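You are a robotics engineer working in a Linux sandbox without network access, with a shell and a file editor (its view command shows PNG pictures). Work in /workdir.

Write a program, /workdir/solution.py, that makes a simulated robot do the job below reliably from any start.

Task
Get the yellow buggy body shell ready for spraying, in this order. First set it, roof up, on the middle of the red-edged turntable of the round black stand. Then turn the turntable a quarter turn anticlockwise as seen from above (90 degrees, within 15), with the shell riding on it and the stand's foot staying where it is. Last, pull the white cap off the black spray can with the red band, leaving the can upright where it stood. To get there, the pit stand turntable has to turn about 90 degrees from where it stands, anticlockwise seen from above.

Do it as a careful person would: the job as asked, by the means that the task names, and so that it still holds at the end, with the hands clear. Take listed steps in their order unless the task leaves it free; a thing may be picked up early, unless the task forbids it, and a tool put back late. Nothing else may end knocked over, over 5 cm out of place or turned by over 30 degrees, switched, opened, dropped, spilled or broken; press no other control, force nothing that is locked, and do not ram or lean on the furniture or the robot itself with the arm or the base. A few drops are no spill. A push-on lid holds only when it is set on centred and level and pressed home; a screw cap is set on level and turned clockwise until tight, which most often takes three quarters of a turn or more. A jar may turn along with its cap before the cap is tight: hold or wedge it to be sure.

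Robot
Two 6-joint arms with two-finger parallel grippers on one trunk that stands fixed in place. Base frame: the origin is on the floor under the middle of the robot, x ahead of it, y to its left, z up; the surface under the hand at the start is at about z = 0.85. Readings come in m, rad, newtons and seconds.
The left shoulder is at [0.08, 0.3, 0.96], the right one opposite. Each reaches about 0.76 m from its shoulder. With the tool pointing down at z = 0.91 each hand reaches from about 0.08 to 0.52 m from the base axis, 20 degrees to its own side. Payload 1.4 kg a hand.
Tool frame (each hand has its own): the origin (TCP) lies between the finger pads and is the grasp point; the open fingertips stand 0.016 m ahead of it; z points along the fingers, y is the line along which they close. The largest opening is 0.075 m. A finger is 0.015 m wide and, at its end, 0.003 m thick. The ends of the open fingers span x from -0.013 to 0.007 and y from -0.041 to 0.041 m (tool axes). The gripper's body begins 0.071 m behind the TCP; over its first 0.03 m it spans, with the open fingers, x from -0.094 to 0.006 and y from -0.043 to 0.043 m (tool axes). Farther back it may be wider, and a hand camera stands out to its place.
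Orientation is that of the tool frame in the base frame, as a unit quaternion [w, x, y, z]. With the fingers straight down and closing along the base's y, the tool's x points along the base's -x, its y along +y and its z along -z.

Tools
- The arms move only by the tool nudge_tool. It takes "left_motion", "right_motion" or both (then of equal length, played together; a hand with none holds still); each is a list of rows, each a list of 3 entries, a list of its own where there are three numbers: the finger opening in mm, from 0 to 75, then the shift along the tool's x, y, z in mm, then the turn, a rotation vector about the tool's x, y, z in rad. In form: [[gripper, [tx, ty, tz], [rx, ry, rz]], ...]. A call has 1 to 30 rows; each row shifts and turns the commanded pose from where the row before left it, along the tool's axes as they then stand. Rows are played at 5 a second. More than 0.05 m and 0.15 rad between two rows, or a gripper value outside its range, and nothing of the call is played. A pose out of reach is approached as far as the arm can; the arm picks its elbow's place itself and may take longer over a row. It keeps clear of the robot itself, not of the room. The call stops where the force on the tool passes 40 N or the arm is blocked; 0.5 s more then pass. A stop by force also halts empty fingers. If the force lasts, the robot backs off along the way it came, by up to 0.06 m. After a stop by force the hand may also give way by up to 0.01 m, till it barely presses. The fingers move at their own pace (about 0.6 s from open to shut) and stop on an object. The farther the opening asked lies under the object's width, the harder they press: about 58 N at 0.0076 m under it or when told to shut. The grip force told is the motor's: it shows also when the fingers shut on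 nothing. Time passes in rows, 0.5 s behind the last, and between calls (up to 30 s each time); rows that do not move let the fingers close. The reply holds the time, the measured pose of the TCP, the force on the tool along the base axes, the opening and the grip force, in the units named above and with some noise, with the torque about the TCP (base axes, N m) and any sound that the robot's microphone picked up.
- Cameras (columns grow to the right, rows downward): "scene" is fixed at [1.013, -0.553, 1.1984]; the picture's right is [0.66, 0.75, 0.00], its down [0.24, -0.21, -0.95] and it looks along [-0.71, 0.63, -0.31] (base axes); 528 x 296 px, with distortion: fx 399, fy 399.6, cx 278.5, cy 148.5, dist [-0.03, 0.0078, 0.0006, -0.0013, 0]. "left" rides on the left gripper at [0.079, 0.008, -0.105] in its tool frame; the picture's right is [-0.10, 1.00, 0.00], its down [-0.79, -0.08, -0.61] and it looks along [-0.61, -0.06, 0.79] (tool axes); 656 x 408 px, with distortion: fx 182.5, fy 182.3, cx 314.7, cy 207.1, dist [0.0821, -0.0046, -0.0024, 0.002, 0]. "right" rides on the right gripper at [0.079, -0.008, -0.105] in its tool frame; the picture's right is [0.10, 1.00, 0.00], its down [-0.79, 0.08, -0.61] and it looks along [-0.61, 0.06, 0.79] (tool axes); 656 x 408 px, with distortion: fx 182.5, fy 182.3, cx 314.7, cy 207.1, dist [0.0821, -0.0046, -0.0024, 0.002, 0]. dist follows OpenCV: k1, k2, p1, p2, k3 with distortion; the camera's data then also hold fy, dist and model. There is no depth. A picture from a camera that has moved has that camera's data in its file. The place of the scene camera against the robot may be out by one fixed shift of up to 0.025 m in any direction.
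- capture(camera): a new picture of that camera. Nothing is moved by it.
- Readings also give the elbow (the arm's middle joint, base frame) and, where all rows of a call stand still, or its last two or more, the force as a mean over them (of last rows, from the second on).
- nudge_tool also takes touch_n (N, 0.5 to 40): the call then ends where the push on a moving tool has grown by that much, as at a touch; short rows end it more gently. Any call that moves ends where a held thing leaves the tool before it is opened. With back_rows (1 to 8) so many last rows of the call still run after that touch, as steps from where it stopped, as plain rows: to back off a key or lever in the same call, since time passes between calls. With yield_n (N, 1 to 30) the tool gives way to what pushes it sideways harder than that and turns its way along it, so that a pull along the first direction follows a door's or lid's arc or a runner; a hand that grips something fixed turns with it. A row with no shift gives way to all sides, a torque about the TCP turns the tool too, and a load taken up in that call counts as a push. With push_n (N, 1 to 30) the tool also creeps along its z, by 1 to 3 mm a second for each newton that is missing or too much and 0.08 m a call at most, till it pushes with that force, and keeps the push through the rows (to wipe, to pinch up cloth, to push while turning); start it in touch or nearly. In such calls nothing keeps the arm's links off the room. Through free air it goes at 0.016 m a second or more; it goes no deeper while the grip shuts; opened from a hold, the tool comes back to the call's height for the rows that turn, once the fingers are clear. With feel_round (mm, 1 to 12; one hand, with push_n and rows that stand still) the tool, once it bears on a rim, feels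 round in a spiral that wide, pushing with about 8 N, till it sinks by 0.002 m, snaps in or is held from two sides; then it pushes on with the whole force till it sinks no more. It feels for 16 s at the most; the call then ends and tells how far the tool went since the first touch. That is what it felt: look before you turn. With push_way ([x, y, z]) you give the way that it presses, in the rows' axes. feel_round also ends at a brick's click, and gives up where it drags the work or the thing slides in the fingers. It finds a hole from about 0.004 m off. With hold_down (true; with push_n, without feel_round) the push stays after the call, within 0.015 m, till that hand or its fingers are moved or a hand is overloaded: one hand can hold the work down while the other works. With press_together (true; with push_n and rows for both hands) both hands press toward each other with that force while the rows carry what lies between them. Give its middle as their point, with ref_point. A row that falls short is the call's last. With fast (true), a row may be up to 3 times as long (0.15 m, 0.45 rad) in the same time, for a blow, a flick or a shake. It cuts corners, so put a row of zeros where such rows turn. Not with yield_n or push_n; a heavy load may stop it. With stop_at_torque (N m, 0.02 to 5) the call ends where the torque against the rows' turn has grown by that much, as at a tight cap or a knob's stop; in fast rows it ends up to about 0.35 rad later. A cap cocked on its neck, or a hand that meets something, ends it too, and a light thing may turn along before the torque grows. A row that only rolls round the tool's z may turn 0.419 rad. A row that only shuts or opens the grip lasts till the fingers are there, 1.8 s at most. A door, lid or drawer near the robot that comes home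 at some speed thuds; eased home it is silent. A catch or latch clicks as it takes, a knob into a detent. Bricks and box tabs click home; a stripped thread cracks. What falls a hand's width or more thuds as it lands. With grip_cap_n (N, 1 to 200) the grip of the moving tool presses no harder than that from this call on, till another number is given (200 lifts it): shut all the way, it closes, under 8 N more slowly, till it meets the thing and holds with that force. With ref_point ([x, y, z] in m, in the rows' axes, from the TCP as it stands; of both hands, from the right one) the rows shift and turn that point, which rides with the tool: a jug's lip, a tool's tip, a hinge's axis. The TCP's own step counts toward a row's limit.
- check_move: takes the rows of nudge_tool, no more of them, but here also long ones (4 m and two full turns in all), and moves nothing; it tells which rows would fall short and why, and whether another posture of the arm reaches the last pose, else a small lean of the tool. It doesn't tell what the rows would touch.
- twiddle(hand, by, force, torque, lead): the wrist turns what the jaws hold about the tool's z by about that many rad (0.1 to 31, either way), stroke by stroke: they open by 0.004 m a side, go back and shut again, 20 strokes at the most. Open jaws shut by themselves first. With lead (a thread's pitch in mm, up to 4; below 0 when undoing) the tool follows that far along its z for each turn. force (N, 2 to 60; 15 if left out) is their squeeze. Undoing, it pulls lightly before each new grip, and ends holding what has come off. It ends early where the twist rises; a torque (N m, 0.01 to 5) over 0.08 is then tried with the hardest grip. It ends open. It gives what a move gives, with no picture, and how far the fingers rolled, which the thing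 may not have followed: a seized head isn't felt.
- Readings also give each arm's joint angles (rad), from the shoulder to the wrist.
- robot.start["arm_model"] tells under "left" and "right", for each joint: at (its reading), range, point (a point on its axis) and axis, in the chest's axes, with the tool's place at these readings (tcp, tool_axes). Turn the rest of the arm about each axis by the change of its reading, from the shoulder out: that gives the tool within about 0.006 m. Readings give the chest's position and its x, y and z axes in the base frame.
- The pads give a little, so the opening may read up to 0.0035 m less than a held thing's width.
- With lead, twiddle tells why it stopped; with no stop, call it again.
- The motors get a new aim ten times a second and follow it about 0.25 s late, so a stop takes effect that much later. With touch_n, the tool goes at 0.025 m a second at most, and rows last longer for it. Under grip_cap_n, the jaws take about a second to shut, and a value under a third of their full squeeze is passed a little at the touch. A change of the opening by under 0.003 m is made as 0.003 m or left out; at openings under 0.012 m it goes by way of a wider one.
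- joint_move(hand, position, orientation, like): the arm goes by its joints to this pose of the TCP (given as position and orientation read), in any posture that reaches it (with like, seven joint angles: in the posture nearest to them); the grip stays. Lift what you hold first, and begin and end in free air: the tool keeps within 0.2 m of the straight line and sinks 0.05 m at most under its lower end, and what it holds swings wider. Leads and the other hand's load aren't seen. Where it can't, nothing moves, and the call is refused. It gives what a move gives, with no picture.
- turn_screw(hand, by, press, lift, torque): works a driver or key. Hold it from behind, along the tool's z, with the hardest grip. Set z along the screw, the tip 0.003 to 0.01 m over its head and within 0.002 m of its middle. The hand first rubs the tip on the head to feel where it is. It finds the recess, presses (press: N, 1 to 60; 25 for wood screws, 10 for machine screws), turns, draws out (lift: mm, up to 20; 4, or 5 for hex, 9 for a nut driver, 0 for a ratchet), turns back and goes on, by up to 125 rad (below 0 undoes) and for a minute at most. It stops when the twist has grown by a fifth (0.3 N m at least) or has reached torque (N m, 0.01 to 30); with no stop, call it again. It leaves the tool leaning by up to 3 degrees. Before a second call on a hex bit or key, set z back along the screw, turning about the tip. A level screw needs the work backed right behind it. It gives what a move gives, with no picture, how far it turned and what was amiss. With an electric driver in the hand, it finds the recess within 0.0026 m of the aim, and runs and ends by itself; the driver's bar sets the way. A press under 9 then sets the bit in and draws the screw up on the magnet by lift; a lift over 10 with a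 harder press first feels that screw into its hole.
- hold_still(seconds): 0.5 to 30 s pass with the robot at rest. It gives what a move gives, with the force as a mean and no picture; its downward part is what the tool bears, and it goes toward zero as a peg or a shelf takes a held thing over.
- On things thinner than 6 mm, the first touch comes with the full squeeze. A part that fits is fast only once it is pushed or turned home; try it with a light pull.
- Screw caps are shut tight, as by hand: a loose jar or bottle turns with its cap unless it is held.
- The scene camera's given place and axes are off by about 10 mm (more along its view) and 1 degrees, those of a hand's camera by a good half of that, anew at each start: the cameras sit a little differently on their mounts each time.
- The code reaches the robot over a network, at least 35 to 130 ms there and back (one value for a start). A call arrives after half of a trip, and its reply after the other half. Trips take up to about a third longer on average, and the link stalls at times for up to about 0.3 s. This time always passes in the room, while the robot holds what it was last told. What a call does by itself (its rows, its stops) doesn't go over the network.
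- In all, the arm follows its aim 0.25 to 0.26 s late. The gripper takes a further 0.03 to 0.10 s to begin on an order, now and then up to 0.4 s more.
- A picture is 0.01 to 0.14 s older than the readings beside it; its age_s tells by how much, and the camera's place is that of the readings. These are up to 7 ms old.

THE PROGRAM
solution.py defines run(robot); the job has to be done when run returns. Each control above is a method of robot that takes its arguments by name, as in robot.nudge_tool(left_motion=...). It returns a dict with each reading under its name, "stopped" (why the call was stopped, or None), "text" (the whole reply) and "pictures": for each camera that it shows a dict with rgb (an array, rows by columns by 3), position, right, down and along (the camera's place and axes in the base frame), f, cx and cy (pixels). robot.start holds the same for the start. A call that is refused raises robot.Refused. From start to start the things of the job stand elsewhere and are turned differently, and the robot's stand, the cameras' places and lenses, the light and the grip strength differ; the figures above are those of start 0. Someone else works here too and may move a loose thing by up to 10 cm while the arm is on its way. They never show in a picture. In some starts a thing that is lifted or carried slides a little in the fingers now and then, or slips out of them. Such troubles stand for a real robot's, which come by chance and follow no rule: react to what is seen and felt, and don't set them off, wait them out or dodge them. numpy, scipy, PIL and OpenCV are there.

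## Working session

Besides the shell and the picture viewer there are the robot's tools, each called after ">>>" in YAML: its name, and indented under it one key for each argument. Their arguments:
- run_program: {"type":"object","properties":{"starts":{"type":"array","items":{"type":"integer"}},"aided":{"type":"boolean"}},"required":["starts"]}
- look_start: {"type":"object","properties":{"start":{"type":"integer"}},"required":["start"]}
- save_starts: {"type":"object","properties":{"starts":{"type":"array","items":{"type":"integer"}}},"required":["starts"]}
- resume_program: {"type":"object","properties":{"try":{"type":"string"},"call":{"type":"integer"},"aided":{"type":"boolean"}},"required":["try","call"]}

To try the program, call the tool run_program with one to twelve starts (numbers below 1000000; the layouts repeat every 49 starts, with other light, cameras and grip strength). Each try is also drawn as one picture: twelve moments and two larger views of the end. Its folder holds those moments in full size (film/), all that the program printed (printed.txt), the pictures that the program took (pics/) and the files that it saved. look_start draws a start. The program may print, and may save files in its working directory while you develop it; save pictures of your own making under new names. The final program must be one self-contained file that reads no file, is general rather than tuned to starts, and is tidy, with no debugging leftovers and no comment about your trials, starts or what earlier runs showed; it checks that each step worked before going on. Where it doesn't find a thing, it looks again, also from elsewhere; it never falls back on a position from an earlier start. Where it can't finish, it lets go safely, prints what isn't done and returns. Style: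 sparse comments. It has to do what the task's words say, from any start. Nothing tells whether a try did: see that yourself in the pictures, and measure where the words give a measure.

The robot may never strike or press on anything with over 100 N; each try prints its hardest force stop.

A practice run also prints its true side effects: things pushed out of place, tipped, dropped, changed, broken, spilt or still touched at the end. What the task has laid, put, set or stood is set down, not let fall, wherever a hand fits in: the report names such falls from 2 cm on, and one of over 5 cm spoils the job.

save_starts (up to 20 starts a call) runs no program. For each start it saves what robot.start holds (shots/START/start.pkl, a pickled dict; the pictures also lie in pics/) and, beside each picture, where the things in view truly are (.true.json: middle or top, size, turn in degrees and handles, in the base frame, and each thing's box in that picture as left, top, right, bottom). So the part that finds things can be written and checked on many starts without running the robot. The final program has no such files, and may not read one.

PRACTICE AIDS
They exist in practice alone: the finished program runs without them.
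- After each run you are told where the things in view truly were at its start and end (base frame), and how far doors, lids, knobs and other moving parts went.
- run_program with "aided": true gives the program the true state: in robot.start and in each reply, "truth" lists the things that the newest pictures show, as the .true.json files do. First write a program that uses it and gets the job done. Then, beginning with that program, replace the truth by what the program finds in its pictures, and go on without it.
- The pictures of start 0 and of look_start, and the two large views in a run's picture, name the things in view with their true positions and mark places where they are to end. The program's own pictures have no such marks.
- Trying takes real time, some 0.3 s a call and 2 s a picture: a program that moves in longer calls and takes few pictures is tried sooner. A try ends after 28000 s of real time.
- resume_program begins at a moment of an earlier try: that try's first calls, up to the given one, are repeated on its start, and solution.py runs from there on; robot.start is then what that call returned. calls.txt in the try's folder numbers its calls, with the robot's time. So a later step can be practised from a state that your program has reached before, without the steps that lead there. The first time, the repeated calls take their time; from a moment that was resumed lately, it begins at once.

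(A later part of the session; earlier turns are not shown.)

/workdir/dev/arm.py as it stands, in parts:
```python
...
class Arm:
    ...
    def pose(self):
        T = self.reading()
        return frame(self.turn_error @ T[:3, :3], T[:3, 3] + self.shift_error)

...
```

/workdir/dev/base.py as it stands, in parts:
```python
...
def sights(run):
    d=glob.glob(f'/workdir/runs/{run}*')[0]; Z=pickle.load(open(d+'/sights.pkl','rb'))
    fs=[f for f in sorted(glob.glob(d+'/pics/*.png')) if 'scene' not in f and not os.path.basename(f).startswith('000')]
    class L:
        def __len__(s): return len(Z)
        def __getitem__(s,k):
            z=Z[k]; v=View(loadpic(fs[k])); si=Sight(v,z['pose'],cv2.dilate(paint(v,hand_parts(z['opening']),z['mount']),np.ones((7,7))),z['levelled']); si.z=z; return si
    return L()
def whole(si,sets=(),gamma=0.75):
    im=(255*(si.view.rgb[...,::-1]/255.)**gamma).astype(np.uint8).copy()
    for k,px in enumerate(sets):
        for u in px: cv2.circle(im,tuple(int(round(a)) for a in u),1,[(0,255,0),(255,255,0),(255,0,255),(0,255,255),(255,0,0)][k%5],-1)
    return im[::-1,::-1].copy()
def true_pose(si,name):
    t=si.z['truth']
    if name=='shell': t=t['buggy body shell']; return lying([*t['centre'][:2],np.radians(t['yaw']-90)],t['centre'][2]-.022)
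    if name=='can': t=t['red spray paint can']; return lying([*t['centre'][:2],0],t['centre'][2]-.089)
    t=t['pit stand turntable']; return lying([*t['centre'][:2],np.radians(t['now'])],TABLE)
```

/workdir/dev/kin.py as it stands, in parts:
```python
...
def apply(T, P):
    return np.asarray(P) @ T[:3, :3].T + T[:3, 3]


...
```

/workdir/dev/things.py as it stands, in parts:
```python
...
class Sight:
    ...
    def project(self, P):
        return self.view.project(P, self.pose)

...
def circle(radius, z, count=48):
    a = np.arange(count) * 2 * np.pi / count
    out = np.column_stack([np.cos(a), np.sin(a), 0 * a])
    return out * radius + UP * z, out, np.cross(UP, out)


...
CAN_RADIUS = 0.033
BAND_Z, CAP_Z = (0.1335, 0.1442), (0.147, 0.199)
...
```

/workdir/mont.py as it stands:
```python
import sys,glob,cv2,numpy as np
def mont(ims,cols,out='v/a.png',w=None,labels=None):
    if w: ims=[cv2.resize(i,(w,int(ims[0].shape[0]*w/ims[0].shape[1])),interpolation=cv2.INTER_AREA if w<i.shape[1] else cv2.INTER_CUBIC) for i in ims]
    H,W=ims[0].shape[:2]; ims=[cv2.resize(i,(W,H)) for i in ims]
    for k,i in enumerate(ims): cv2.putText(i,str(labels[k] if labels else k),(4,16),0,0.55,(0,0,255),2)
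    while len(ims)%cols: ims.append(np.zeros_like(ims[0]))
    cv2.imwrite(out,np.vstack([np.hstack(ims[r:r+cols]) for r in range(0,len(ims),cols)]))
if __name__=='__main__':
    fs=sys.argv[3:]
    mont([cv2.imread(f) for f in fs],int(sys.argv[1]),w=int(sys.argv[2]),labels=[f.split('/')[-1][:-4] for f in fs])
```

```bash
cd /workdir; cat dev/arm.py dev/bench.py dev/dbg.py dev/base.py
```

```text
class Failed(Exception):
    pass


def read_pose(reply, side):
    w, x, y, z = reply[side + "_orientation"]
    return frame(Rotation.from_quat([x, y, z, w]).as_matrix(), reply[side + "_position"])


def between(A, B, u):
    return frame(A[:3, :3] @ rot(u * rotvec(A[:3, :3].T @ B[:3, :3])), A[:3, 3] + u * (B[:3, 3] - A[:3, 3]))


def apart(A, B):
    return np.linalg.norm(A[:3, 3] - B[:3, 3]), np.linalg.norm(rotvec(A[:3, :3].T @ B[:3, :3]))


def spaced(A, B, step, turn):
    d, a = apart(A, B)
    n = max(1, int(np.ceil(max(d / step, a / turn) - 1e-6)))
    return [between(A, B, i / n) for i in range(1, n + 1)]


def aim(p, tilt, heading):
    """Tool pose at p, leaning outward from straight down by tilt toward heading."""
    s, c = np.sin(tilt), np.cos(tilt)
    return frame(rotz(heading) @ np.array([[-c, 0, s], [0, 1, 0], [-s, 0, -c]]), p)


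def tilt_of(T):
    return np.arccos(-T[2, 2])


def heading_of(T):
    return np.arctan2(-T[0, 1], T[1, 1])


def backed(T, distance):
    return shifted(T, -distance * T[:3, 2])


def raised(T, height):
    return shifted(T, height * UP)


class Arm:
    """One arm. Its poses are true ones: the readings, put right by what its camera last saw of the mat."""

    def __init__(self, robot, side, latest):
        self.robot, self.side, self.latest, self.other = robot, side, latest, None
        start = robot.start
        self.kin = Kinematics(start["arm_model"][side], frame(np.array(start["chest axes"]).T, start["chest position"]))
        self.command = self.reading()
        self.grip = min(75.0, 1000 * self.opening() + 1)
        self.turn_error, self.shift_error = np.eye(3), np.zeros(3)
        self.lens = View(start["pictures"][side])
        self.given_mount = inv(self.reading()) @ self.lens.pose
        self.shots = []
        self.sight(self.lens)

    def reading(self):
        return read_pose(self.latest, self.side)

    def opening(self):
        return self.latest[self.side + "_opening"]

    def force(self):
        return np.array(self.latest[self.side + "_force"])

    def pose(self):
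        T = self.reading()
        return frame(self.turn_error @ T[:3, :3], T[:3, 3] + self.shift_error)

    def as_read(self, T):
        return frame(self.turn_error.T @ T[:3, :3], T[:3, 3] - self.shift_error)

    def as_true(self, T):
        return frame(self.turn_error @ T[:3, :3], T[:3, 3] + self.shift_error)

    def room(self, T):
        return self.kin.solve(self.as_read(T))[1]

    def outward(self, p):
        return np.arctan2(*(p - self.kin.base)[1::-1])

    def balls(self, T, opening):
        return np.vstack([hand_balls(T, opening), arm_balls(self.kin.links(self.kin.solve(self.as_read(T))[0])[0] + self.shift_error)])

    def hidden(self, opening):
        return cv2.dilate(paint(self.lens, hand_parts(opening), self.mount), np.ones((7, 7)))

    def sight(self, view, calibrate=True):
        if calibrate and len(self.shots) < 6:
            self.shots.append((view, self.opening()))
            self.mount = fit_mount(self.shots, self.given_mount)[0]
        camera, area = level(view, self.pose() @ self.mount)
        if area > 0.02:
            T, R = camera @ inv(self.mount), self.reading()
            self.turn_error, self.shift_error[2] = T[:3, :3] @ R[:3, :3].T, T[2, 3] - R[2, 3]
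        return Sight(view, self.pose() @ self.mount, self.hidden(self.opening()), area > 0.02)

    def look(self, calibrate=False):
        return self.sight(View(self.robot.capture(camera=self.side)["pictures"][self.side]), calibrate)

    def send(self, commands, step=0.02, turn=0.08, rest=0, **options):
        """Moves the commanded pose through these poses; gives the reason if the arm was stopped."""
        poses = [self.command]
        for T in commands:
            poses += spaced(poses[-1], T, step, turn)
        steps = [inv(A) @ B for A, B in zip(poses, poses[1:])] + [np.eye(4)] * rest
        rows = [[float(self.grip), (1000 * D[:3, 3]).tolist(), rotvec(D[:3, :3]).tolist()] for D in steps]
        self.command = poses[-1]
        for i in range(0, len(rows), 30):
            self.latest.update(self.robot.nudge_tool(**{self.side + "_motion": rows[i:i + 30]}, **options))
            if self.latest["stopped"]:
                self.command, self.other.command = self.reading(), self.other.reading()
                break
        return self.latest["stopped"]

    def go(self, *path, **options):
        return self.send([self.as_read(T) for T in path], **options)

    def push_on(self, *path, **options):
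        """Like go, but keeps the lead that the command has over the hand, as soft joints need."""
        R = self.reading()
        lead_p, lead_R = self.command[:3, 3] - R[:3, 3], self.command[:3, :3] @ R[:3, :3].T
        return self.send([frame(lead_R @ G[:3, :3], G[:3, 3] + lead_p) for G in map(self.as_read, path)], **options)

    def settle(self, T, within=0.0015, tries=4):
        for _ in range(tries):
            d, a = apart(self.pose(), T)
            if d < within and a < 0.02 or self.push_on(T, step=0.008):
                break
        return apart(self.pose(), T)[0]

    def fingers(self, width, rest=2, **options):
        self.grip = width
        self.send([], rest=rest, **options)
        return self.opening()
WALL_SPACE = 0.21
CAP_HEIGHT = CAP_Z[1] - CAP_Z[0]
WING_POINTS = np.array(list(product(np.linspace(-0.1035, -0.073, 5), np.linspace(-0.049, 0.049, 15), (0.027, 0.035, 0.043))))
SHELL_TREE = cKDTree(np.vstack([SKIN.reshape(-1, 3), WING_POINTS]))
OUTLINES = {
    "shell": np.vstack([SKIN[0, ::3, ::24].reshape(-1, 3), SKIN[1, ::6, 12], WING_POINTS[WING_POINTS[:, 2] != 0.035][::3], WING]),
    "stand": np.vstack([circle(FOOT_RADIUS, 0, 16)[0], rectangle(PLATE, PAD_Z, [-1, 0, 1])[0]]),
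    "can": np.vstack([circle(CAN_RADIUS, z, 12)[0] for z in np.linspace(0, CAP_Z[1], 6)]),
    "cap": np.vstack([circle(CAN_RADIUS, z, 16)[0] for z in (0, CAP_HEIGHT)])}


def beyond(*overshoots):
    """Signed distance from a solid, given how far points lie beyond each of its bounds."""
    d = np.array(overshoots)
    return np.sqrt((np.maximum(d, 0) ** 2).sum(0)) + np.minimum(d.max(0), 0)


def from_post(P, radius, top):
    return beyond(np.hypot(P[..., 0], P[..., 1]) - radius, P[..., 2] - top)


def from_plate(P):
    return beyond(abs(P[..., 0]) - PLATE[0], abs(P[..., 1]) - PLATE[1], abs(P[..., 2] - PAD_Z + 0.005) - 0.005)


def from_foot(P):
    return np.minimum(from_post(P, FOOT_RADIUS, 0.012), from_post(P, 0.022, PLATE_Z[0]))


def from_shell(P):
    d = beyond(abs(P[:, 0]) - 0.104, abs(P[:, 1]) - 0.05, abs(P[:, 2] - 0.023) - 0.023)
    near = d < 0.045
    d[near] = SHELL_TREE.query(P[near])[0]
    return d


SHAPES = {"shell": from_shell, "stand": lambda P: np.minimum(from_foot(P), from_plate(P)), "foot": from_foot,
          "can": partial(from_post, radius=CAN_RADIUS, top=CAP_Z[1]), "cap": partial(from_post, radius=CAN_RADIUS, top=CAP_HEIGHT)}


def outline(name, T):
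    P = apply(T, OUTLINES[name])
    return np.column_stack([P, np.zeros(len(P))])


def ball_gap(A, B):
    return (cdist(A[:, :3], B[:, :3]) - A[:, 3:] - B[:, 3]).min()


class Bench:
    """What is known of the bench: the poses of the things on it and where its mat lies bare."""

    def __init__(self):
        self.things, self.eyes = {}, {}
        self.x, self.y = np.arange(0.2, 0.9, CELL), np.arange(-0.75, 0.65, CELL)
        self.cells = grid(self.x, self.y)
        self.bare = np.zeros(self.cells.shape[:2], bool)
        self.left_end = 0.3

    def note(self, sight, keep=True):
        if not sight.levelled:
            return
        shown = sample(sight.hidden, sight.project(self.cells)) == 0
        bare = weave(sight.view, sight.pose, self.cells, shown, 0.006)[1] > 0.8
        bare = cv2.morphologyEx(bare.astype(np.uint8), cv2.MORPH_OPEN, np.ones((7, 7))) > 0
        self.left_end = self.y[bare.any(0)].max(initial=self.left_end)
        if keep:
            self.bare |= bare

    def footprint(self, name, margin, shadow=False):
        """Cells of the mat under a thing, with a margin; and those that it hid from the last look at it."""
        P = apply(self.things[name], OUTLINES[name])
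        if shadow:
            eye = self.eyes[name]
            P = np.vstack([P, P + (P - eye) * np.minimum((P[:, 2:] - TABLE) / np.maximum(eye[2] - P[:, 2:], 1e-3), 0.4)])
        px = (P[:, 1::-1] - [self.y[0], self.x[0]]) / CELL
        mask = cv2.fillConvexPoly(np.zeros(self.bare.shape, np.uint8), cv2.convexHull(px.round().astype(np.int32)), 1)
        return cv2.distanceTransform(1 - mask, cv2.DIST_L2, 3) * CELL <= margin

    def free_depth(self, *lifted):
        """Gives a function for how deep points lie within free mat; the places of the lifted things count as free."""
        free = self.bare.copy()
        for name in lifted:
            free |= self.footprint(name, 0.016, shadow=name == "shell")
        for name in self.things.keys() - set(lifted):
            free &= ~self.footprint(name, 0)
        free = cv2.morphologyEx(free.astype(np.uint8), cv2.MORPH_CLOSE, np.ones((3, 3)))
        depth = cv2.distanceTransform(np.pad(free[1:-1, 1:-1], 1), cv2.DIST_L2, 3) * CELL
        return lambda P: sample(depth, (P[..., 1::-1] - [self.y[0], self.x[0]]) / CELL)

    def things_gap(self, balls, **changes):
        """Least distance of the balls from the things; changes give other poses for some, or None to leave them out."""
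        return min([(SHAPES[name](apply(inv(T), balls[:, :3])) - balls[:, 3]).min()
                    for name, T in {**self.things, **changes}.items() if T is not None], default=1.0)

    def gap(self, balls, **changes):
        """The same with the bench top and the wall beyond the bench's left end."""
        bounds = np.minimum(balls[:, 2] - TABLE, self.left_end + WALL_SPACE - balls[:, 1])
        return min((bounds - balls[:, 3]).min(), self.things_gap(balls, **changes))
import pickle, time
np.set_printoptions(precision=4, suppress=True, linewidth=200)
_LOG = open('log.txt', 'w')
_SIGHTS, _TRUTH = [], {}
def say(*a):
    print(*a, file=_LOG); _LOG.flush()
def st(A, tag=''):
    say(tag, A.side, 't', A.latest['time_s'], 'p', A.pose()[:3, 3], 'lead', ((A.command[:3, 3] - A.reading()[:3, 3]) * 1000).round(1), 'F', A.force(), 'op', A.opening(), A.latest['stopped'] or '')
def _note_truth(r):
    for a in r.get('truth', []): _TRUTH[a['name']] = a
def _look(self, calibrate=False):
    r = self.robot.capture(camera=self.side); _note_truth(r)
    s = self.sight(View(r['pictures'][self.side]), calibrate)
    import re
    _SIGHTS.append(dict(side=self.side, pose=s.pose, levelled=s.levelled, mount=self.mount, opening=self.opening(), reading=self.reading(), truth=dict(_TRUTH), t=self.latest['time_s']))
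    pickle.dump(_SIGHTS, open('sights.pkl', 'wb')); _LOG.write(f'#{len(_SIGHTS) - 1} ')
    return s
Arm.look = _look
def _tr(name):
    if name == 'shell' and 'buggy body shell' in _TRUTH:
        t = _TRUTH['buggy body shell']; return np.array(t['centre']), t['yaw'] - 90, t['tilt']
    if name == 'stand' and 'pit stand turntable' in _TRUTH:
        t = _TRUTH['pit stand turntable']; return np.array(t['centre']), t['now'], 0
    if name == 'can' and 'red spray paint can' in _TRUTH:
        t = _TRUTH['red spray paint can']; return np.array(t['centre']), 0, t['tilt']
def dbg_spot(job, name, T):
    t = _tr(name)
    if T is None: say('  spot', name, 'MISS')
    else: say('  spot', name, T[:3, 3].round(4), round(np.degrees(yaw(T)), 1), '' if t is None else f'| err {(1000 * (T[:2, 3] - t[0][:2])).round(1)} {np.degrees(wrap(yaw(T) - np.radians(t[1]))):.1f} tilt {t[2]}')
def _aided(job): return 'truth' in job.robot.start
def dbg_held(job, tag, H):
    arm = job.right; s = job.look(arm); S = arm.pose() @ inv(H)
    F, share = fit_shell(s, S, [0.008, 0.008, 0.008, 0.08, 0.08, 0.08], spans=(16, 10, 6, 4, 3))
    D = inv(S) @ F; t = _tr('shell')
    say('  held', tag, 'op', arm.opening(), 'share', round(share, 2), (1000 * D[:3, 3]).round(1), np.degrees(rotvec(D[:3, :3])).round(1), '' if t is None else f'| true {(1000 * (apply(inv(S), t[0]) - [0, 0, .022])).round(1)} tilt {t[2]} yaw {np.degrees(wrap(np.radians(t[1]) - yaw(S))):.1f}')
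def dbg_push(job, arm, T):
    say('  push err', (1000 * (arm.pose() - T)[:3, 3]).round(1), 'F', arm.force())
def dbg_can(job):
    if _aided(job):
        _note_truth(job.robot.capture(camera='scene'))
        say('  truth', [(_TRUTH[n]['centre'], _TRUTH[n]['tilt']) for n in ('red spray paint can', 'lid') if n in _TRUTH])
import sys,pickle,json,glob,os,time
import numpy as np, cv2
from functools import partial
from itertools import product
from scipy.spatial.distance import cdist
from scipy.ndimage import gaussian_filter1d, binary_fill_holes
from scipy.spatial import cKDTree
sys.path.insert(0,'/workdir')
from mont import mont
for _f in ["kin","cam","weave","edges","hand","body","things","arm","bench","plan"]: exec(open(f'/workdir/dev/{_f}.py').read())
np.set_printoptions(precision=4,suppress=True,linewidth=200)
def start(i): return pickle.load(open(f'/workdir/shots/{i}/start.pkl','rb'))
def things(i):
    T={}
    for c in ['scene','left','right']:
        for t in json.load(open(f'/workdir/shots/{i}/pics/000_{c}.true.json'))['things']: T.setdefault(t['name'],t)
    return T
def loadpic(f):
    d=json.load(open(f[:-4]+'.json')); d['rgb']=cv2.imread(f)[...,::-1].copy(); return d
def top(v,c,half=0.15,res=0.0005,z=0.85,pose=None):
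    g=np.arange(-half,half,res); Y,X=np.meshgrid(c[1]-g,c[0]-g)
    return sample(v.rgb,v.project(np.dstack([X,Y,0*X+z]),pose))[...,::-1].copy()
def pose_of(r, side):
    w, x, y, z = r[side + "_orientation"]
    return frame(Rotation.from_quat([x, y, z, w]).as_matrix(), r[side + "_position"])
def nominal(side):
    s=1 if side=='left' else -1
    return frame(Rotation.from_matrix(np.array([[-0.098*s,-0.7872,-0.6088],[0.9952,-0.0775*s,-0.0605*s],[0,-0.6118,0.791]])).as_matrix(),[0.079,0.008*s,-0.105])
def things(i):
    T={}
    for c in ['scene','left','right']:
        for t in json.load(open(f'/workdir/shots/{i}/pics/000_{c}.true.json'))['things']: T.setdefault(t['name'],t)
    T.setdefault('pit stand',{'centre':T['pit stand top']['top']})
    return T
def overlay(v,sets,size=(520,400),pad=24,gamma=0.7,focus=None):
    q=np.vstack(sets) if focus is None else focus; q=q[v.inside(q,-30)]; c=(q.max(0)+q.min(0))/2; s=min(np.array(size)/(np.ptp(q,axis=0)+pad)); h=np.array(size)/2
    im=cv2.warpAffine((255*(v.rgb[...,::-1]/255.)**gamma).astype(np.uint8),np.array([[s,0,h[0]-s*c[0]],[0,s,h[1]-s*c[1]]]),size,flags=cv2.INTER_CUBIC)
    for k,px in enumerate(sets):
        for u in (px-c)*s+h: cv2.circle(im,tuple(int(round(a)) for a in u),1,[(0,255,0),(255,255,0),(255,0,255),(0,255,255),(255,0,0)][k%5],-1)
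    return im[::-1,::-1].copy()
class Fake:
    def __init__(s,i): s.start=start(i)
def world(i):
    r=Fake(i); latest=dict(r.start); L=Arm(r,'left',latest); R=Arm(r,'right',latest); L.other,R.other=R,L
    for A in (L,R): A.turn_error=np.eye(3); A.shift_error=np.zeros(3)
    t=things(i); B=Bench(); st=t['pit stand']['centre']
    B.things['stand']=lying([*st[:2],0],TABLE); B.things['can']=lying([*t['red spray paint can']['centre'][:2],0],TABLE)
    B.things['shell']=lying([*t['buggy body shell']['centre'][:2],np.radians(t['buggy body shell']['yaw']-90)],TABLE); B.left_end=st[1]+.39
    X,Y=B.cells[...,0]-st[0],B.cells[...,1]-st[1]
    rect=lambda x0,x1,y0,y1:(X>x0)&(X<x1)&(Y>y0)&(Y<y1)
    B.bare=rect(-.175,.3,-.65,.39)&~rect(.135,1,-.5,-.27)&~rect(.09,.16,-.04,.15)&~rect(.13,1,.17,1)&~rect(.18,1,-.14,-.085)
    for n in B.things: B.eyes[n]=B.things[n][:3,3]+[-.18,0,.2]; B.bare&=~B.footprint(n,.006,True)
    for A in (L,R): A.latest[A.side+'_position']=[.33,A.kin.base[1],1.11]
    return B,L,R
def sights(run):
    d=glob.glob(f'/workdir/runs/{run}*')[0]; Z=pickle.load(open(d+'/sights.pkl','rb'))
    fs=[f for f in sorted(glob.glob(d+'/pics/*.png')) if 'scene' not in f and not os.path.basename(f).startswith('000')]
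    class L:
        def __len__(s): return len(Z)
        def __getitem__(s,k):
            z=Z[k]; v=View(loadpic(fs[k])); si=Sight(v,z['pose'],cv2.dilate(paint(v,hand_parts(z['opening']),z['mount']),np.ones((7,7))),z['levelled']); si.z=z; return si
    return L()
def whole(si,sets=(),gamma=0.75):
    im=(255*(si.view.rgb[...,::-1]/255.)**gamma).astype(np.uint8).copy()
    for k,px in enumerate(sets):
        for u in px: cv2.circle(im,tuple(int(round(a)) for a in u),1,[(0,255,0),(255,255,0),(255,0,255),(0,255,255),(255,0,0)][k%5],-1)
    return im[::-1,::-1].copy()
def true_pose(si,name):
    t=si.z['truth']
    if name=='shell': t=t['buggy body shell']; return lying([*t['centre'][:2],np.radians(t['yaw']-90)],t['centre'][2]-.022)
    if name=='can': t=t['red spray paint can']; return lying([*t['centre'][:2],0],t['centre'][2]-.089)
    t=t['pit stand turntable']; return lying([*t['centre'][:2],np.radians(t['now'])],TABLE)
```

```bash
cd /workdir; cat dev/plan.py; cat dev/t36.py; cat runs/016_start4/log.txt | cut -c1-220
```

```text
OPEN, HOVER = 0.075, 0.04
ASIDE = [(0.04, 0), (0.04, 0.05), (0.09, 0.02), (0.09, 0.1), (0.03, 0.16), (0.15, 0.08), (0.15, 0.2), (0.22, 0.16)]


def leg(arm, A, B):
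    """Poses from A to B: on the straight line if that is within reach, or else joint by joint."""
    path = spaced(A, B, 0.025, 0.1)
    least = min(0, arm.room(A), arm.room(B))
    if min(map(arm.room, path)) < least - 1e-6:
        a, b = (arm.kin.solve(arm.as_read(T))[0] for T in (A, B))
        path = [arm.as_true(arm.kin.tool(a + (b - a) * u)) for u in np.linspace(0, 1, 2 * len(path) + 1)[1:-1]] + [B]
    return path


def route(bench, arm, goal, load=None, space=0.025):
    """The shortest of some ways to the goal that keeps the arm and its load (name, pose in the hand) clear."""
    start, other = arm.pose(), arm.other.balls(arm.other.pose(), arm.other.opening())

    def gap(T):
        balls = arm.balls(T, arm.opening())
        if load:
            balls = np.vstack([balls, outline(load[0], T @ load[1])])
        return min(bench.gap(balls, **({load[0]: None} if load else {})), ball_gap(balls, other))

    def aside(T, up, back):
        return shifted(T, up * UP - back * rotz(arm.outward(T[:3, 3]))[:, 0])

    def length(A, B):
        return np.dot(apart(A, B), [1, 0.08])

    ends = [(T, gap(T) - 0.003) for T in (start, goal)]
    slack = lambda T: gap(T) - min(space, *(g + 0.25 * length(T, E) for E, g in ends))
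    outs, ins = ([E] + [T for T in (backed(E, 0.08), *(aside(E, *a) for a in ASIDE)) if arm.room(T) > 0.02 and slack(T) > -0.01]
                 for E in (start, goal))
    best = (-np.inf, None)
    for A, B in sorted(product(outs, ins), key=lambda v: length(start, v[0]) + length(*v) + length(v[1], goal)):
        path = leg(arm, start, A) + leg(arm, A, B) + leg(arm, B, goal)
        worst = 0
        for T in path:
            worst = min(worst, slack(T))
            if worst <= best[0]:
                break
        best = max(best, (worst, path), key=lambda t: t[0])
        if worst >= 0:
            break
    if best[0] < -0.012:
        raise Failed(f"the {arm.side} arm finds no free way")
    return best[1]


def vantages(bench, arm, names, heading=None, tilt=0.7):
    """Poses from which the hand's camera has the whole of these things in view, best first."""
    P = np.vstack([apply(bench.things[name], OUTLINES[name]) for name in names])
    centre, hidden = (P.max(0) + P.min(0)) / 2, arm.hidden(OPEN)
    outward = arm.outward(centre)
    other = arm.other.balls(arm.other.pose(), OPEN)
    found = []
    for side, lean, dip in product(np.radians(range(-60, 61, 20)), (0.3, 0.5, 0.7, 0.9, 1.1), (0.2, 0.3, 0.4)):
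        T = aim(np.zeros(3), lean, outward + side)
        for far in (0.2, 0.225, 0.25, 0.28, 0.32, 0.37, 0.43):
            V = shifted(T, centre - far * aim(centre, lean + dip, outward + side)[:3, 2] - apply(T, arm.mount[:3, 3]))
            px = arm.lens.project(P, V @ arm.mount)
            if not arm.lens.inside(px, 16).all() or sample(hidden, px).mean() > 0.03 or arm.room(V) < 0.1:
                continue
            balls, eye = arm.balls(V, OPEN), apply(V, arm.mount[:3, 3])
            lines = np.vstack([strung([*eye, 0], [*p, 0], 0.03) for p in P[::5]])
            if min(bench.gap(balls), ball_gap(balls, other)) > 0.035 and eye[2] > TABLE + 0.11:
                blocked = bench.things_gap(lines, **dict.fromkeys(names)) < 0.005
                off = abs(side if heading is None else wrap(outward + side - heading))
                found.append((far + 0.06 * off + 0.05 * abs(lean - tilt) + 0.15 * blocked, V))
                break
    return [V for _, V in sorted(found, key=lambda t: t[0])]


# The shut fingers where they cross the turntable's edge: distance ahead of the TCP and half thickness.
BLADE = np.array([[0.0125, 0.0015], [0.01, 0.002], [0.007, 0.0025], [0.004, 0.003], [0.001, 0.004], [-0.005, 0.006]])
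PUSH_Z = TABLE + 0.046


def pushing(P, corner, way, tilt, heading, slack=0.0):
    """Pose of the shut hand that touches the turntable P by a corner, so as to turn it this way round."""
    long_side = corner[0] * corner[1] * way < 0
    a = np.arctan2(corner[1], corner[0]) + yaw(P) - way * np.radians(np.arange(0, 45, 0.5))
    ahead = rotz(heading)[:, 0]
    tcp = P[:3, 3] * [1, 1, 0] + UP * PUSH_Z - BLADE[0, 0] * ahead
    tcp = tcp + ((0.058 if long_side else 0.0605) + slack) * np.column_stack([np.cos(a), np.sin(a), 0 * a])
    free = (from_plate(apply(inv(P), tcp[:, None] + BLADE[:, :1] * ahead)) - BLADE[:, 1]).min(1) >= min(slack, 0.008) - 0.002
    return aim(tcp[free.argmax()], tilt, heading) if free.any() else None


def plan_push(bench, arm, P, S, angle, short_side=4.0):
    """Cost and poses of the best push that turns the turntable P, with the shell S on it, by this angle."""
    way, riding = np.sign(angle), inv(P) @ S
    stages = [P @ frame(rotz(a)) for a in np.linspace(0, angle, int(abs(angle) / 0.27) + 2)]
    headings = arm.outward(P[:3, 3]) + np.radians(np.arange(-75, 76, 15))
    swerve = abs(headings[:, None] - headings)
    swerve = np.where(swerve < 0.3, 0.3 * swerve, np.inf)
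    best = (np.inf, None)
    for corner, tilt in product(product([-PLATE[0], PLATE[0]], [-PLATE[1], PLATE[1]]), (0.75, 0.9, 1.05)):
        handicap = 0 if corner[0] * corner[1] * way < 0 else short_side
        if from_shell(apply(inv(riding), [[*corner, PAD_Z]]))[0] < 0.007 or handicap >= best[0]:
            continue

        def price(T, Q, reach=0.02):
            if T is None or arm.room(T) < reach:
                return np.inf
            gap = bench.gap(arm.balls(T, 0), stand=None, foot=Q, shell=Q @ riding)
            return np.exp(2 - gap / 0.004) + 0.1 / (1 + 10 * arm.room(T)) if gap > 0.002 else np.inf

        entry = [pushing(P, corner, way, tilt, h, 0.01) for h in headings]
        total = np.array([price(T, P) + (0 if T is None else price(raised(T, HOVER), P, 0)) for T in entry])
        total += handicap + 40 * max(tilt - 0.85, 0) ** 2
        paths = [[T] for T in entry]
        for k, Q in enumerate(stages):
            turning = total + (swerve if k else np.where(swerve == 0, 0, np.inf))
            total, before = turning.min(1), turning.argmin(1)
            poses = [pushing(Q, corner, way, tilt, h) if t < best[0] else None for h, t in zip(headings, total)]
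            total = total + [price(T, Q) for T in poses]
            paths = [paths[i] + [T] for i, T in zip(before, poses)]
        leave = [pushing(Q, corner, way, tilt, h, 0.01) if t < best[0] else None for h, t in zip(headings, total)]
        total = total + [price(T, Q) + (0 if T is None else price(raised(T, HOVER), Q, 0)) for T in leave]
        if total.min() < best[0]:
            best = (total.min(), paths[total.argmin()] + [leave[total.argmin()]])
    return best


GRIP_PLACE = -0.012


def shell_hold(tilt, heading):
    return aim([GRIP_PLACE, 0, 0.044 + 0.04 * max(tilt - 0.95, 0)], tilt, heading)


def margin(bench, arm, path, **changes):
    """The less of the open hand's clearance and of its reach to spare, along these poses."""
    room = min(map(arm.room, path))
    return room if room < 0 else min(0.1 * room, *(bench.gap(arm.balls(T, OPEN), **changes) for T in path))


def descent(G, height=HOVER):
    return [raised(G, height), raised(G, height / 2), G]


def shell_holds(bench, arm, S, skew=0.0):
    """The holds by the cabin that the hand can take on the shell where it lies."""
    holds = [shell_hold(tilt, end + skew) for tilt in np.arange(0.2, 1.11, 0.1) for end in (0, np.pi)]
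    return [H for H in holds if margin(bench, arm, descent(S @ H), shell=None if skew else S) > 0.004]


def sweep(S, P, angle):
    """Where the shell S passes while the turntable P turns by this angle, and a little more."""
    turns = np.linspace(-0.1 * np.sign(angle), angle + 0.12 * np.sign(angle), 24)
    return np.vstack([outline("shell", P @ frame(rotz(a)) @ inv(P) @ S) for a in turns])


def resting_places(bench, arm, P, angle):
    """Poses for the shell on the turntable P from which it can be turned by this angle, each with a cost."""
    places = []
    for a in np.radians(np.arange(5, 360, 10)):
        S = P @ lying([0, 0, a], PAD_Z)
        gap = bench.things_gap(sweep(S, P, angle), shell=None, stand=None)
        if gap > 0.008:
            places.append((np.exp(3 - gap / 0.004) + plan_push(bench, arm, P, S, angle, np.inf)[0], S))
    return [(cost, S) for cost, S in places if np.isfinite(cost)]


def plan_carry(bench, arm, S, places):
    """The hold on the shell and its pose on the turntable, or None if no one hold serves for both places."""
    best = (np.inf, None)
    for H, (cost, D) in product(shell_holds(bench, arm, S), places):
        cost += 3 * (tilt_of(H) - 0.7) ** 2 + 0.2 * abs(wrap(yaw(D) - yaw(S)))
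        if cost < best[0]:
            spare = margin(bench, arm, descent(D @ H), shell=D)
            cost += 0.15 / min(arm.room(S @ H), arm.room(D @ H)) + np.exp(2 - spare / 0.003) if spare > 0.004 else np.inf
            best = min(best, (cost, (H, D)), key=lambda t: t[0])
    return best[1]


def plan_drag(bench, arm, S, places):
    """Hand poses that pinch the shell, askew if need be, and slide it over bare mat to where it can be carried from."""
    depth, pivot = bench.free_depth("shell"), frame(p=[GRIP_PLACE, 0, 0])
    moves = sorted(product(np.arange(-0.1, 0.03, 0.02), np.arange(-0.06, 0.07, 0.02), np.radians(range(-90, 91, 15))),
                   key=lambda m: np.hypot(m[0], m[1]) + 0.03 * abs(m[2]))
    is_free = lambda path: all(depth(apply(T, OUTLINES["shell"])).min() > 0.004 for T in path)
    plans = []
    for skew in sorted(np.radians(range(-40, 41, 10)), key=abs):
        A = S @ pivot @ frame(rotz(skew)) @ inv(pivot)
        holds = [inv(A) @ S @ H for H in shell_holds(bench, arm, S, skew)]
        if not holds or not is_free(spaced(S, A, 0.01, 0.1)):
            continue
        for dx, dy, turn in moves:
            M = lying([A[0, 3] + dx, A[1, 3] + dy, yaw(A) + turn], TABLE)
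            if abs(np.sin(yaw(M) - arm.outward(M[:3, 3]))) > 0.72 or not is_free([M]):
                continue
            via = shifted(A, [dx, dy, 0])
            path = spaced(A, via, 0.015, 0.15) + spaced(via, M, 0.015, 0.15)
            if is_free(path) and plan_carry(bench, arm, M, places):
                spare = lambda H: margin(bench, arm, [T @ H for T in path] + descent(M @ H), shell=None)
                H = max(holds, key=spare)
                if spare(H) > 0.004:
                    plans.append((np.hypot(dx, dy) + 0.03 * abs(turn) + 0.2 * abs(skew), [T @ H for T in (A, via, M)]))
                    break
        if len(plans) > 2:
            break
    return min(plans, key=lambda t: t[0])[1] if plans else None


BODY_HOLD, CAP_HOLD, STANDOFF = 0.112, 0.181, 0.08


def approach(G):
    return [backed(G, STANDOFF), backed(G, STANDOFF / 2), G]


def can_holds(bench, arm, C, *others):
    """Level holds on the can's body that also serve at its other places, each with its margin."""
    holds = [backed(aim(UP * BODY_HOLD, 1.55, arm.outward(C[:3, 3]) + a), 0.003) for a in np.radians(range(-80, 31, 8))]
    spare = [min(margin(bench, arm, approach(T @ H) + [raised(T @ H, 0.02)], can=None) for T in (C, *others)) for H in holds]
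    return [(m, H) for m, H in zip(spare, holds) if m > 0.006]


def plan_uncap(bench, left, right, C, home, steepest=1.5):
    """Holds on the can at C, on its body for the left hand and on its cap for the right; or None."""
    if right.room(aim(C[:3, 3] + UP * CAP_HOLD, steepest, right.outward(C[:3, 3]))) < 0.1:
        return None
    bodies = [(m, G, left.balls(C @ G, OPEN)) for m, G in can_holds(bench, left, C, home)]
    best = (np.inf, None)
    for tilt, a in product(np.arange(0.9, steepest + 0.01, 0.1), np.radians(range(-30, 61, 10))):
        H = aim(UP * CAP_HOLD, tilt, right.outward(C[:3, 3]) + a)
        path = approach(C @ H) + [raised(C @ H, 0.04)]
        spare = margin(bench, right, path, can=None)
        if spare > 0.006:
            balls = np.vstack([right.balls(T, OPEN) for T in path[1:3]])
            for m, G, holder in bodies:
                gap = ball_gap(balls, holder)
                cost = 4 * max(tilt - 1, 0) ** 2 + sum(np.exp(1 - g / 0.008) for g in (gap, spare, m))
                best = min(best, (cost if gap > 0.004 else np.inf, (G, H)), key=lambda t: t[0])
    return best[1]


def can_shifts(bench, C):
    """Places near the can, nearest first, that it can be moved to over bare mat."""
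    depth = bench.free_depth("can")
    steps = np.arange(-0.135, 0.136, 0.015)
    for d in sorted(product(steps, steps, [0]), key=np.linalg.norm)[1:]:
        M = shifted(C, d)
        path = spaced(C, M, 0.01, 1)
        if all(depth(T[None, :3, 3])[0] > CAN_RADIUS + 0.004 for T in path) and bench.things_gap(outline("can", M), can=None) > 0.03:
            yield M


CAP_DOWN_TILT = 0.95


def plan_cap_place(bench, arm, height):
    """The hand's pose that sets the cap, held at this height over its rim, on the nearest roomy patch of mat."""
    spots = bench.cells[::8, ::8].reshape(-1, 3)
    free, front = bench.free_depth(), bench.x[bench.bare.any(1)].min(initial=1)
    depth = free(spots)
    cost = np.linalg.norm((spots - arm.pose()[:3, 3])[:, :2], axis=1) - 6 * np.minimum(depth, 0.075)
    for i in np.argsort(cost):
        if depth[i] > CAN_RADIUS + 0.012:
            for a in (0, -0.35, 0.35, -0.7, 0.7):
                T = aim(spots[i] + UP * height, CAP_DOWN_TILT, arm.outward(spots[i]) + a)
                behind = T[:3, 3] - np.outer(np.arange(0.04, 0.17, 0.02), unit(T[:3, 2] * [1, 1, 0]))
                on_mat = behind[behind[:, 0] > front + 0.03]
                if (free(on_mat) > 0.02).all() and min(map(arm.room, descent(T, 0.07))) > 0.1 and \
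                        min(bench.things_gap(arm.balls(U, OPEN)) for U in descent(T, 0.07)) > 0.03:
                    return T
    raise Failed("no free place for the cap")
exec(open('dev/base.py').read())
Z=sights('016'); ims=[]; ks=[0,2,10,17,18,24]
for k in ks:
    si=Z[k]; n='shell' if k in (2,10) else 'can'
    ims.append(whole(si,[si.project(apply(true_pose(si,n),OUTLINES[n]))]))
mont(ims,2,labels=ks,w=780)
===== the bench is not surveyed 0.0
#0 look left lev True err [ 3.4 -2.9 -4.1] [0.  0.  2.2]
  spot can MISS
#1 look right lev True err [-3.4 -0.5  2.5] [0.  0.  1.7]
  spot can [0.512  0.1714 0.8495] 0.0 | err [1.  8.4] 0.0 tilt 0
#2 look right lev True err [-3.3 -0.6  2.6] [0.  0.  1.2]
  spot stand [ 0.5653 -0.0489  0.8501] 5.0 | err [-4.7  1.1] 5.0 tilt 0
  spot shell MISS
#3 look right lev True err [-3.4 -0.6  2.6] [0.  0.  1.3]
  spot shell MISS
#4 look left lev True err [ 3.7 -3.2 -4. ] [0.  0.  2.2]
  spot shell MISS
#5 look right lev True err [-3.9 -1.   2.2] [ 0.  0. -2.]
  spot shell [ 0.6305 -0.2838  0.85  ] 179.2 | err [ 3.5 -4.8] -0.8 tilt 0
#6 look right lev True err [-2.8 -3.4  1. ] [ 0.   0.  -5.2]
  spot can [0.5173 0.1723 0.8505] 0.0 | err [6.3 9.3] 0.0 tilt 0
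===== the shell is not set on the turntable 37.9
#7 look right lev True err [-3.1 -2.   2.2] [ 0.   0.  -2.1]
  spot stand [ 0.5704 -0.0512  0.85  ] 0.9 | err [ 0.4 -1.2] 0.9 tilt 0
#8 look right lev True err [-3.1 -1.7  2.5] [ 0.   0.  -2.8]
  spot shell [ 0.6274 -0.2803  0.85  ] -178.8 | err [ 0.4 -1.3] 1.2 tilt 0
plan right 18 [  46. -134.] None
#9 look right lev True err [-3.8 -0.   2.1] [ 0.   0.  -1.1]
  spot shell [ 0.6294 -0.2798  0.8513] 179.2 | err [ 2.4 -0.8] -0.8 tilt 0
pregrasp share 0.72 shift [1.9 0.6 1.3]
pinched right t 63.6 p [ 0.6421 -0.2795  0.8928] lead [ 0.9  0.7 -2.3] F [-1.   0.1  0.9] op 0.0428 
#10 look right lev True err [-3.8  0.2  2. ] [ 0.   0.  -2.4]
  held lifted op 0.0428 share 0.83 [-12.4   0.4  -3.3] [0.8 0.6 1.7] | true [2.6 0.6 0.8] tilt 1 yaw 2.0
#11 look right lev True err [-2.6 -2.3  1.6] [ 0.   0.  -3.7]
  held hover op 0.0428 share 0.69 [-11.9  -0.9  -1.5] [-1.4  1.6  2.6] | true [-0.8  2.2  2.5] tilt 3 yaw 1.8
down right t 73.9 p [ 0.5799 -0.0415  0.9439] lead [ 0.4  1.  -1. ] F [2.8 0.4 1.3] op 0.0428 
#12 look right lev True err [-3.1 -2.1  1.7] [ 0.   0.  -2.6]
  spot shell [ 0.5732 -0.0491  0.902 ] -132.8 | err [0.2 1.9] -0.8 tilt 0
  spot stand [ 0.5695 -0.0492  0.85  ] -1.1 | err [-0.5  0.8] -1.1 tilt 0
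counts [[6, 16], [14, 14]] dyaw -3.0
OFFSET 3.6
===== the turntable is not turned 78.5
REST 92.0
push right [ 52. -19. -19. -19.  -4.  11.  26.  26.  26.  26.]
#13 look right lev True err [-4.  -0.5  2.5] [ 0.   0.  -0.3]
  push err [-0.4 -0.9 -5.4] F [ 0.4  2.2 -0.7]
  push err [ 0.4  0.7 -0.7] F [ 4.3  5.2 -1.1]
  push err [-0.8 -1.1 -0.2] F [ 4.6  5.9 -0.9]
  push err [-1.  1. -0.] F [ 1.4  1.6 -0.7]
  push err [-1.2 -0.8  0.3] F [3.3 2.1 0. ]
  push err [-0.8 -0.9  0.2] F [2.5 1.3 0.5]
  push err [ 1.3 -0.8  0.7] F [-5.  -1.5  0.4]
#14 look right lev True err [-3.  -2.4  1.5] [ 0.   0.  -2.5]
  spot shell [ 0.5675 -0.0462  0.902 ] -34.9 | err [-2.5  0.8] 1.1 tilt 0
  spot stand [ 0.5695 -0.0489  0.85  ] 99.0 | err [-0.5  1.1] 3.1 tilt 0
counts [[2, 5], [18, 19]] dyaw 2.1
REST -5.9
===== the cap is not off the can 109.7
#15 look right lev True err [-2.  -3.3  1.5] [ 0.   0.  -5.5]
  spot can [0.5093 0.1665 0.8484] -0.0 | err [-1.7  3.5] -0.0 tilt 0
#16 look left lev True err [ 0.7 -5.8 -2.6] [0.  0.  0.1]
  spot can [0.5102 0.1594 0.8491] -0.0 | err [-0.8 -3.6] -0.0 tilt 0
holds [-65.  66.  69.]
#17 look right lev False err [-2.  -3.3  1.5] [ 0.   0.  -5.5]
  spot can [0.5147 0.1795 0.85  ] 0.0 | err [ 3.7 16.5] 0.0 tilt 0
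track [[18, 18], [37, 41], [0, 16]] [ 5.4 13. ] lean [ 0.4 -0.4]
#18 look right lev False err [-2.  -3.3  1.5] [ 0.   0.  -5.5]
  spot can [0.5216 0.1931 0.85  ] 0.0 | err [10.6 30.1] 0.0 tilt 0
track [[17, 17], [29, 37], [0, 16]] [ 6.9 13.7] lean [-0.  -0.1]
#19 look left lev False err [ 0.7 -5.8 -2.6] [-0.8  7.1  0.1]
  spot can [0.5209 0.1913 0.85  ] 0.0 | err [ 9.9 28.3] 0.0 tilt 0
track [[2, 17], [0, 56], [0, 16]] [-0.7 -1.8] lean [-0.2  0. ]
TROUBLE the can is no longer where it was seen
#20 look right lev True err [-1.6 -3.5  1.2] [ 0.   0.  -7.7]
  spot can [0.5112 0.171  0.8455] -0.0 | err [0.2 8. ] -0.0 tilt 0
#21 look left lev True err [ 0.5 -5.8 -2.5] [-0.8  7.1 -0.1]
  spot can [0.5092 0.1617 0.8492] -0.0 | err [-1.8 -1.3] -0.0 tilt 0
holds [-64.  66.  69.]
#22 look right lev False err [-1.6 -3.5  1.2] [ 0.   0.  -7.7]
  spot can [0.5153 0.1796 0.85  ] 0.0 | err [ 4.3 16.6] 0.0 tilt 0
track [[18, 18], [35, 39], [0, 16]] [4.  8.6] lean [ 0.3 -0.6]
#23 look right lev False err [-1.6 -3.5  1.2] [ 0.   0.  -7.7]
  spot can [0.5204 0.1942 0.85  ] 0.0 | err [ 9.4 31.2] 0.0 tilt 0
track [[18, 18], [26, 34], [0, 16]] [ 5.1 14.7] lean [ 0.1 -0. ]
#24 look left lev False err [ 0.5 -5.8 -2.5] [ 1.2 16.3 -0.1]
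  spot can [0.5106 0.1749 0.85  ] 0.0 | err [-0.4 11.9] 0.0 tilt 0
track [[11, 18], [56, 56], [8, 16]] [ -9.7 -19.4] lean [1.  0.8]
TROUBLE the can is no longer where it was seen
#25 look right lev True err [-1.5 -3.6  1.2] [ 0.  0. -8.]
  spot can [0.5112 0.1709 0.845 ] -0.0 | err [0.2 7.9] -0.0 tilt 0
#26 look left lev True err [ 0.4 -5.6 -2.6] [ 1.2 16.3 -0.8]
  spot can [0.5106 0.1746 0.8488] -0.0 | err [-0.4 11.6] -0.0 tilt 0
holds [-64.  66.  69.]
#27 look right lev False err [-1.5 -3.6  1.2] [ 0.  0. -8.]
  spot can [0.5152 0.1797 0.85  ] 0.0 | err [ 4.2 16.7] 0.0 tilt 0
track [[18, 18], [35, 39], [0, 16]] [4.1 8.8] lean [ 0.2 -0.6]
#28 look right lev False err [-1.5 -3.6  1.2] [ 0.  0. -8.]
  spot can [0.5202 0.1943 0.85  ] 0.0 | err [ 9.2 31.3] 0.0 tilt 0
track [[18, 18], [25, 33], [0, 16]] [ 4.9 14.6] lean [-0.1  0. ]
#29 look left lev False err [ 0.4 -5.6 -2.6] [ 1.7 12.6 -0.8]
  spot can [0.5103 0.1708 0.85  ] 0.0 | err [-0.7  7.8] 0.0 tilt 0
track [[11, 18], [56, 56], [8, 16]] [ -9.8 -23.5] lean [1.1 1.3]
TROUBLE the can is no longer where it was seen
#30 look right lev True err [-1.4 -3.5  1.4] [ 0.  0. -8.]
  spot can [0.5113 0.1708 0.845 ] -0.0 | err [0.3 7.8] -0.0 tilt 0
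#31 look left lev True err [ 0.5 -5.7 -2.5] [ 1.7 12.6 -0.7]
  spot can [0.5112 0.1708 0.8489] -0.0 | err [0.2 7.8] -0.0 tilt 0
holds [-64.  66.  69.]
#32 look right lev False err [-1.4 -3.5  1.4] [ 0.  0. -8.]
  spot can [0.5151 0.1798 0.85  ] 0.0 | err [ 4.1 16.8] 0.0 tilt 0
track [[18, 18], [35, 39], [0, 16]] [3.8 8.9] lean [ 0.2 -0.6]
#33 look right lev False err [-1.4 -3.5  1.4] [ 0.  0. -8.]
  spot can [0.5204 0.1946 0.85  ] 0.0 | err [ 9.4 31.6] 0.0 tilt 0
track [[18, 18], [27, 35], [0, 16]] [ 5.3 14.9] lean [ 0.  -0.1]
#34 look left lev False err [ 0.5 -5.7 -2.5] [ 1.8 12.7 -0.7]
  spot can [0.5109 0.1709 0.85  ] 0.0 | err [-0.1  7.9] 0.0 tilt 0
track [[11, 18], [56, 56], [8, 16]] [ -9.5 -23.7] lean [1.  1.6]
TROUBLE the can is no longer where it was seen
```

```bash
cd /workdir; cat > dev/t37.py <<'E'
exec(open('dev/base.py').read())
Z=sights('016'); ims=[]; ks=[15,17,18,24]
for k in ks:
    si=Z[k]
    T=true_pose(si,'can')
    band=[circle(CAN_RADIUS,z)[0] for z in (BAND_Z[0],BAND_Z[1],CAP_Z[1],0.0)]
    ims.append(whole(si,[si.project(apply(T,b)) for b in band]))
    print(k, si.pose[:3,3], si.z['truth']['red spray paint can'], si.z['truth'].get('lid'))
mont(ims,2,labels=ks,w=800)
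E
python3 dev/t37.py
```

```text
15 [ 0.4212 -0.041   1.0375] {'name': 'red spray paint can', 'centre': [0.511, 0.163, 0.939], 'size': [0.066, 0.066, 0.179], 'yaw': -139.0, 'tilt': 0, 'foot_top_z': [0.85, 1.029]} {'name': 'lid', 'centre': [0.511, 0.163, 1.023], 'size': [0.066, 0.066, 0.051], 'yaw': -139.0, 'tilt': 0, 'foot_top_z': [0.997, 1.049]}
17 [ 0.4316 -0.032   1.0224] {'name': 'red spray paint can', 'centre': [0.511, 0.163, 0.939], 'size': [0.066, 0.066, 0.179], 'yaw': -139.0, 'tilt': 0, 'foot_top_z': [0.85, 1.029]} {'name': 'lid', 'centre': [0.511, 0.163, 1.023], 'size': [0.066, 0.066, 0.051], 'yaw': -139.0, 'tilt': 0, 'foot_top_z': [0.997, 1.049]}
18 [0.4454 0.0023 1.0148] {'name': 'red spray paint can', 'centre': [0.511, 0.163, 0.939], 'size': [0.066, 0.066, 0.179], 'yaw': -139.0, 'tilt': 0, 'foot_top_z': [0.85, 1.029]} {'name': 'lid', 'centre': [0.511, 0.163, 1.023], 'size': [0.066, 0.066, 0.051], 'yaw': -139.0, 'tilt': 0, 'foot_top_z': [0.997, 1.049]}
24 [0.4469 0.3702 0.8856] {'name': 'red spray paint can', 'centre': [0.511, 0.163, 0.939], 'size': [0.066, 0.066, 0.179], 'yaw': -139.0, 'tilt': 0, 'foot_top_z': [0.85, 1.029]} {'name': 'lid', 'centre': [0.511, 0.163, 1.023], 'size': [0.066, 0.066, 0.051], 'yaw': -139.0, 'tilt': 0, 'foot_top_z': [0.997, 1.049]}
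```

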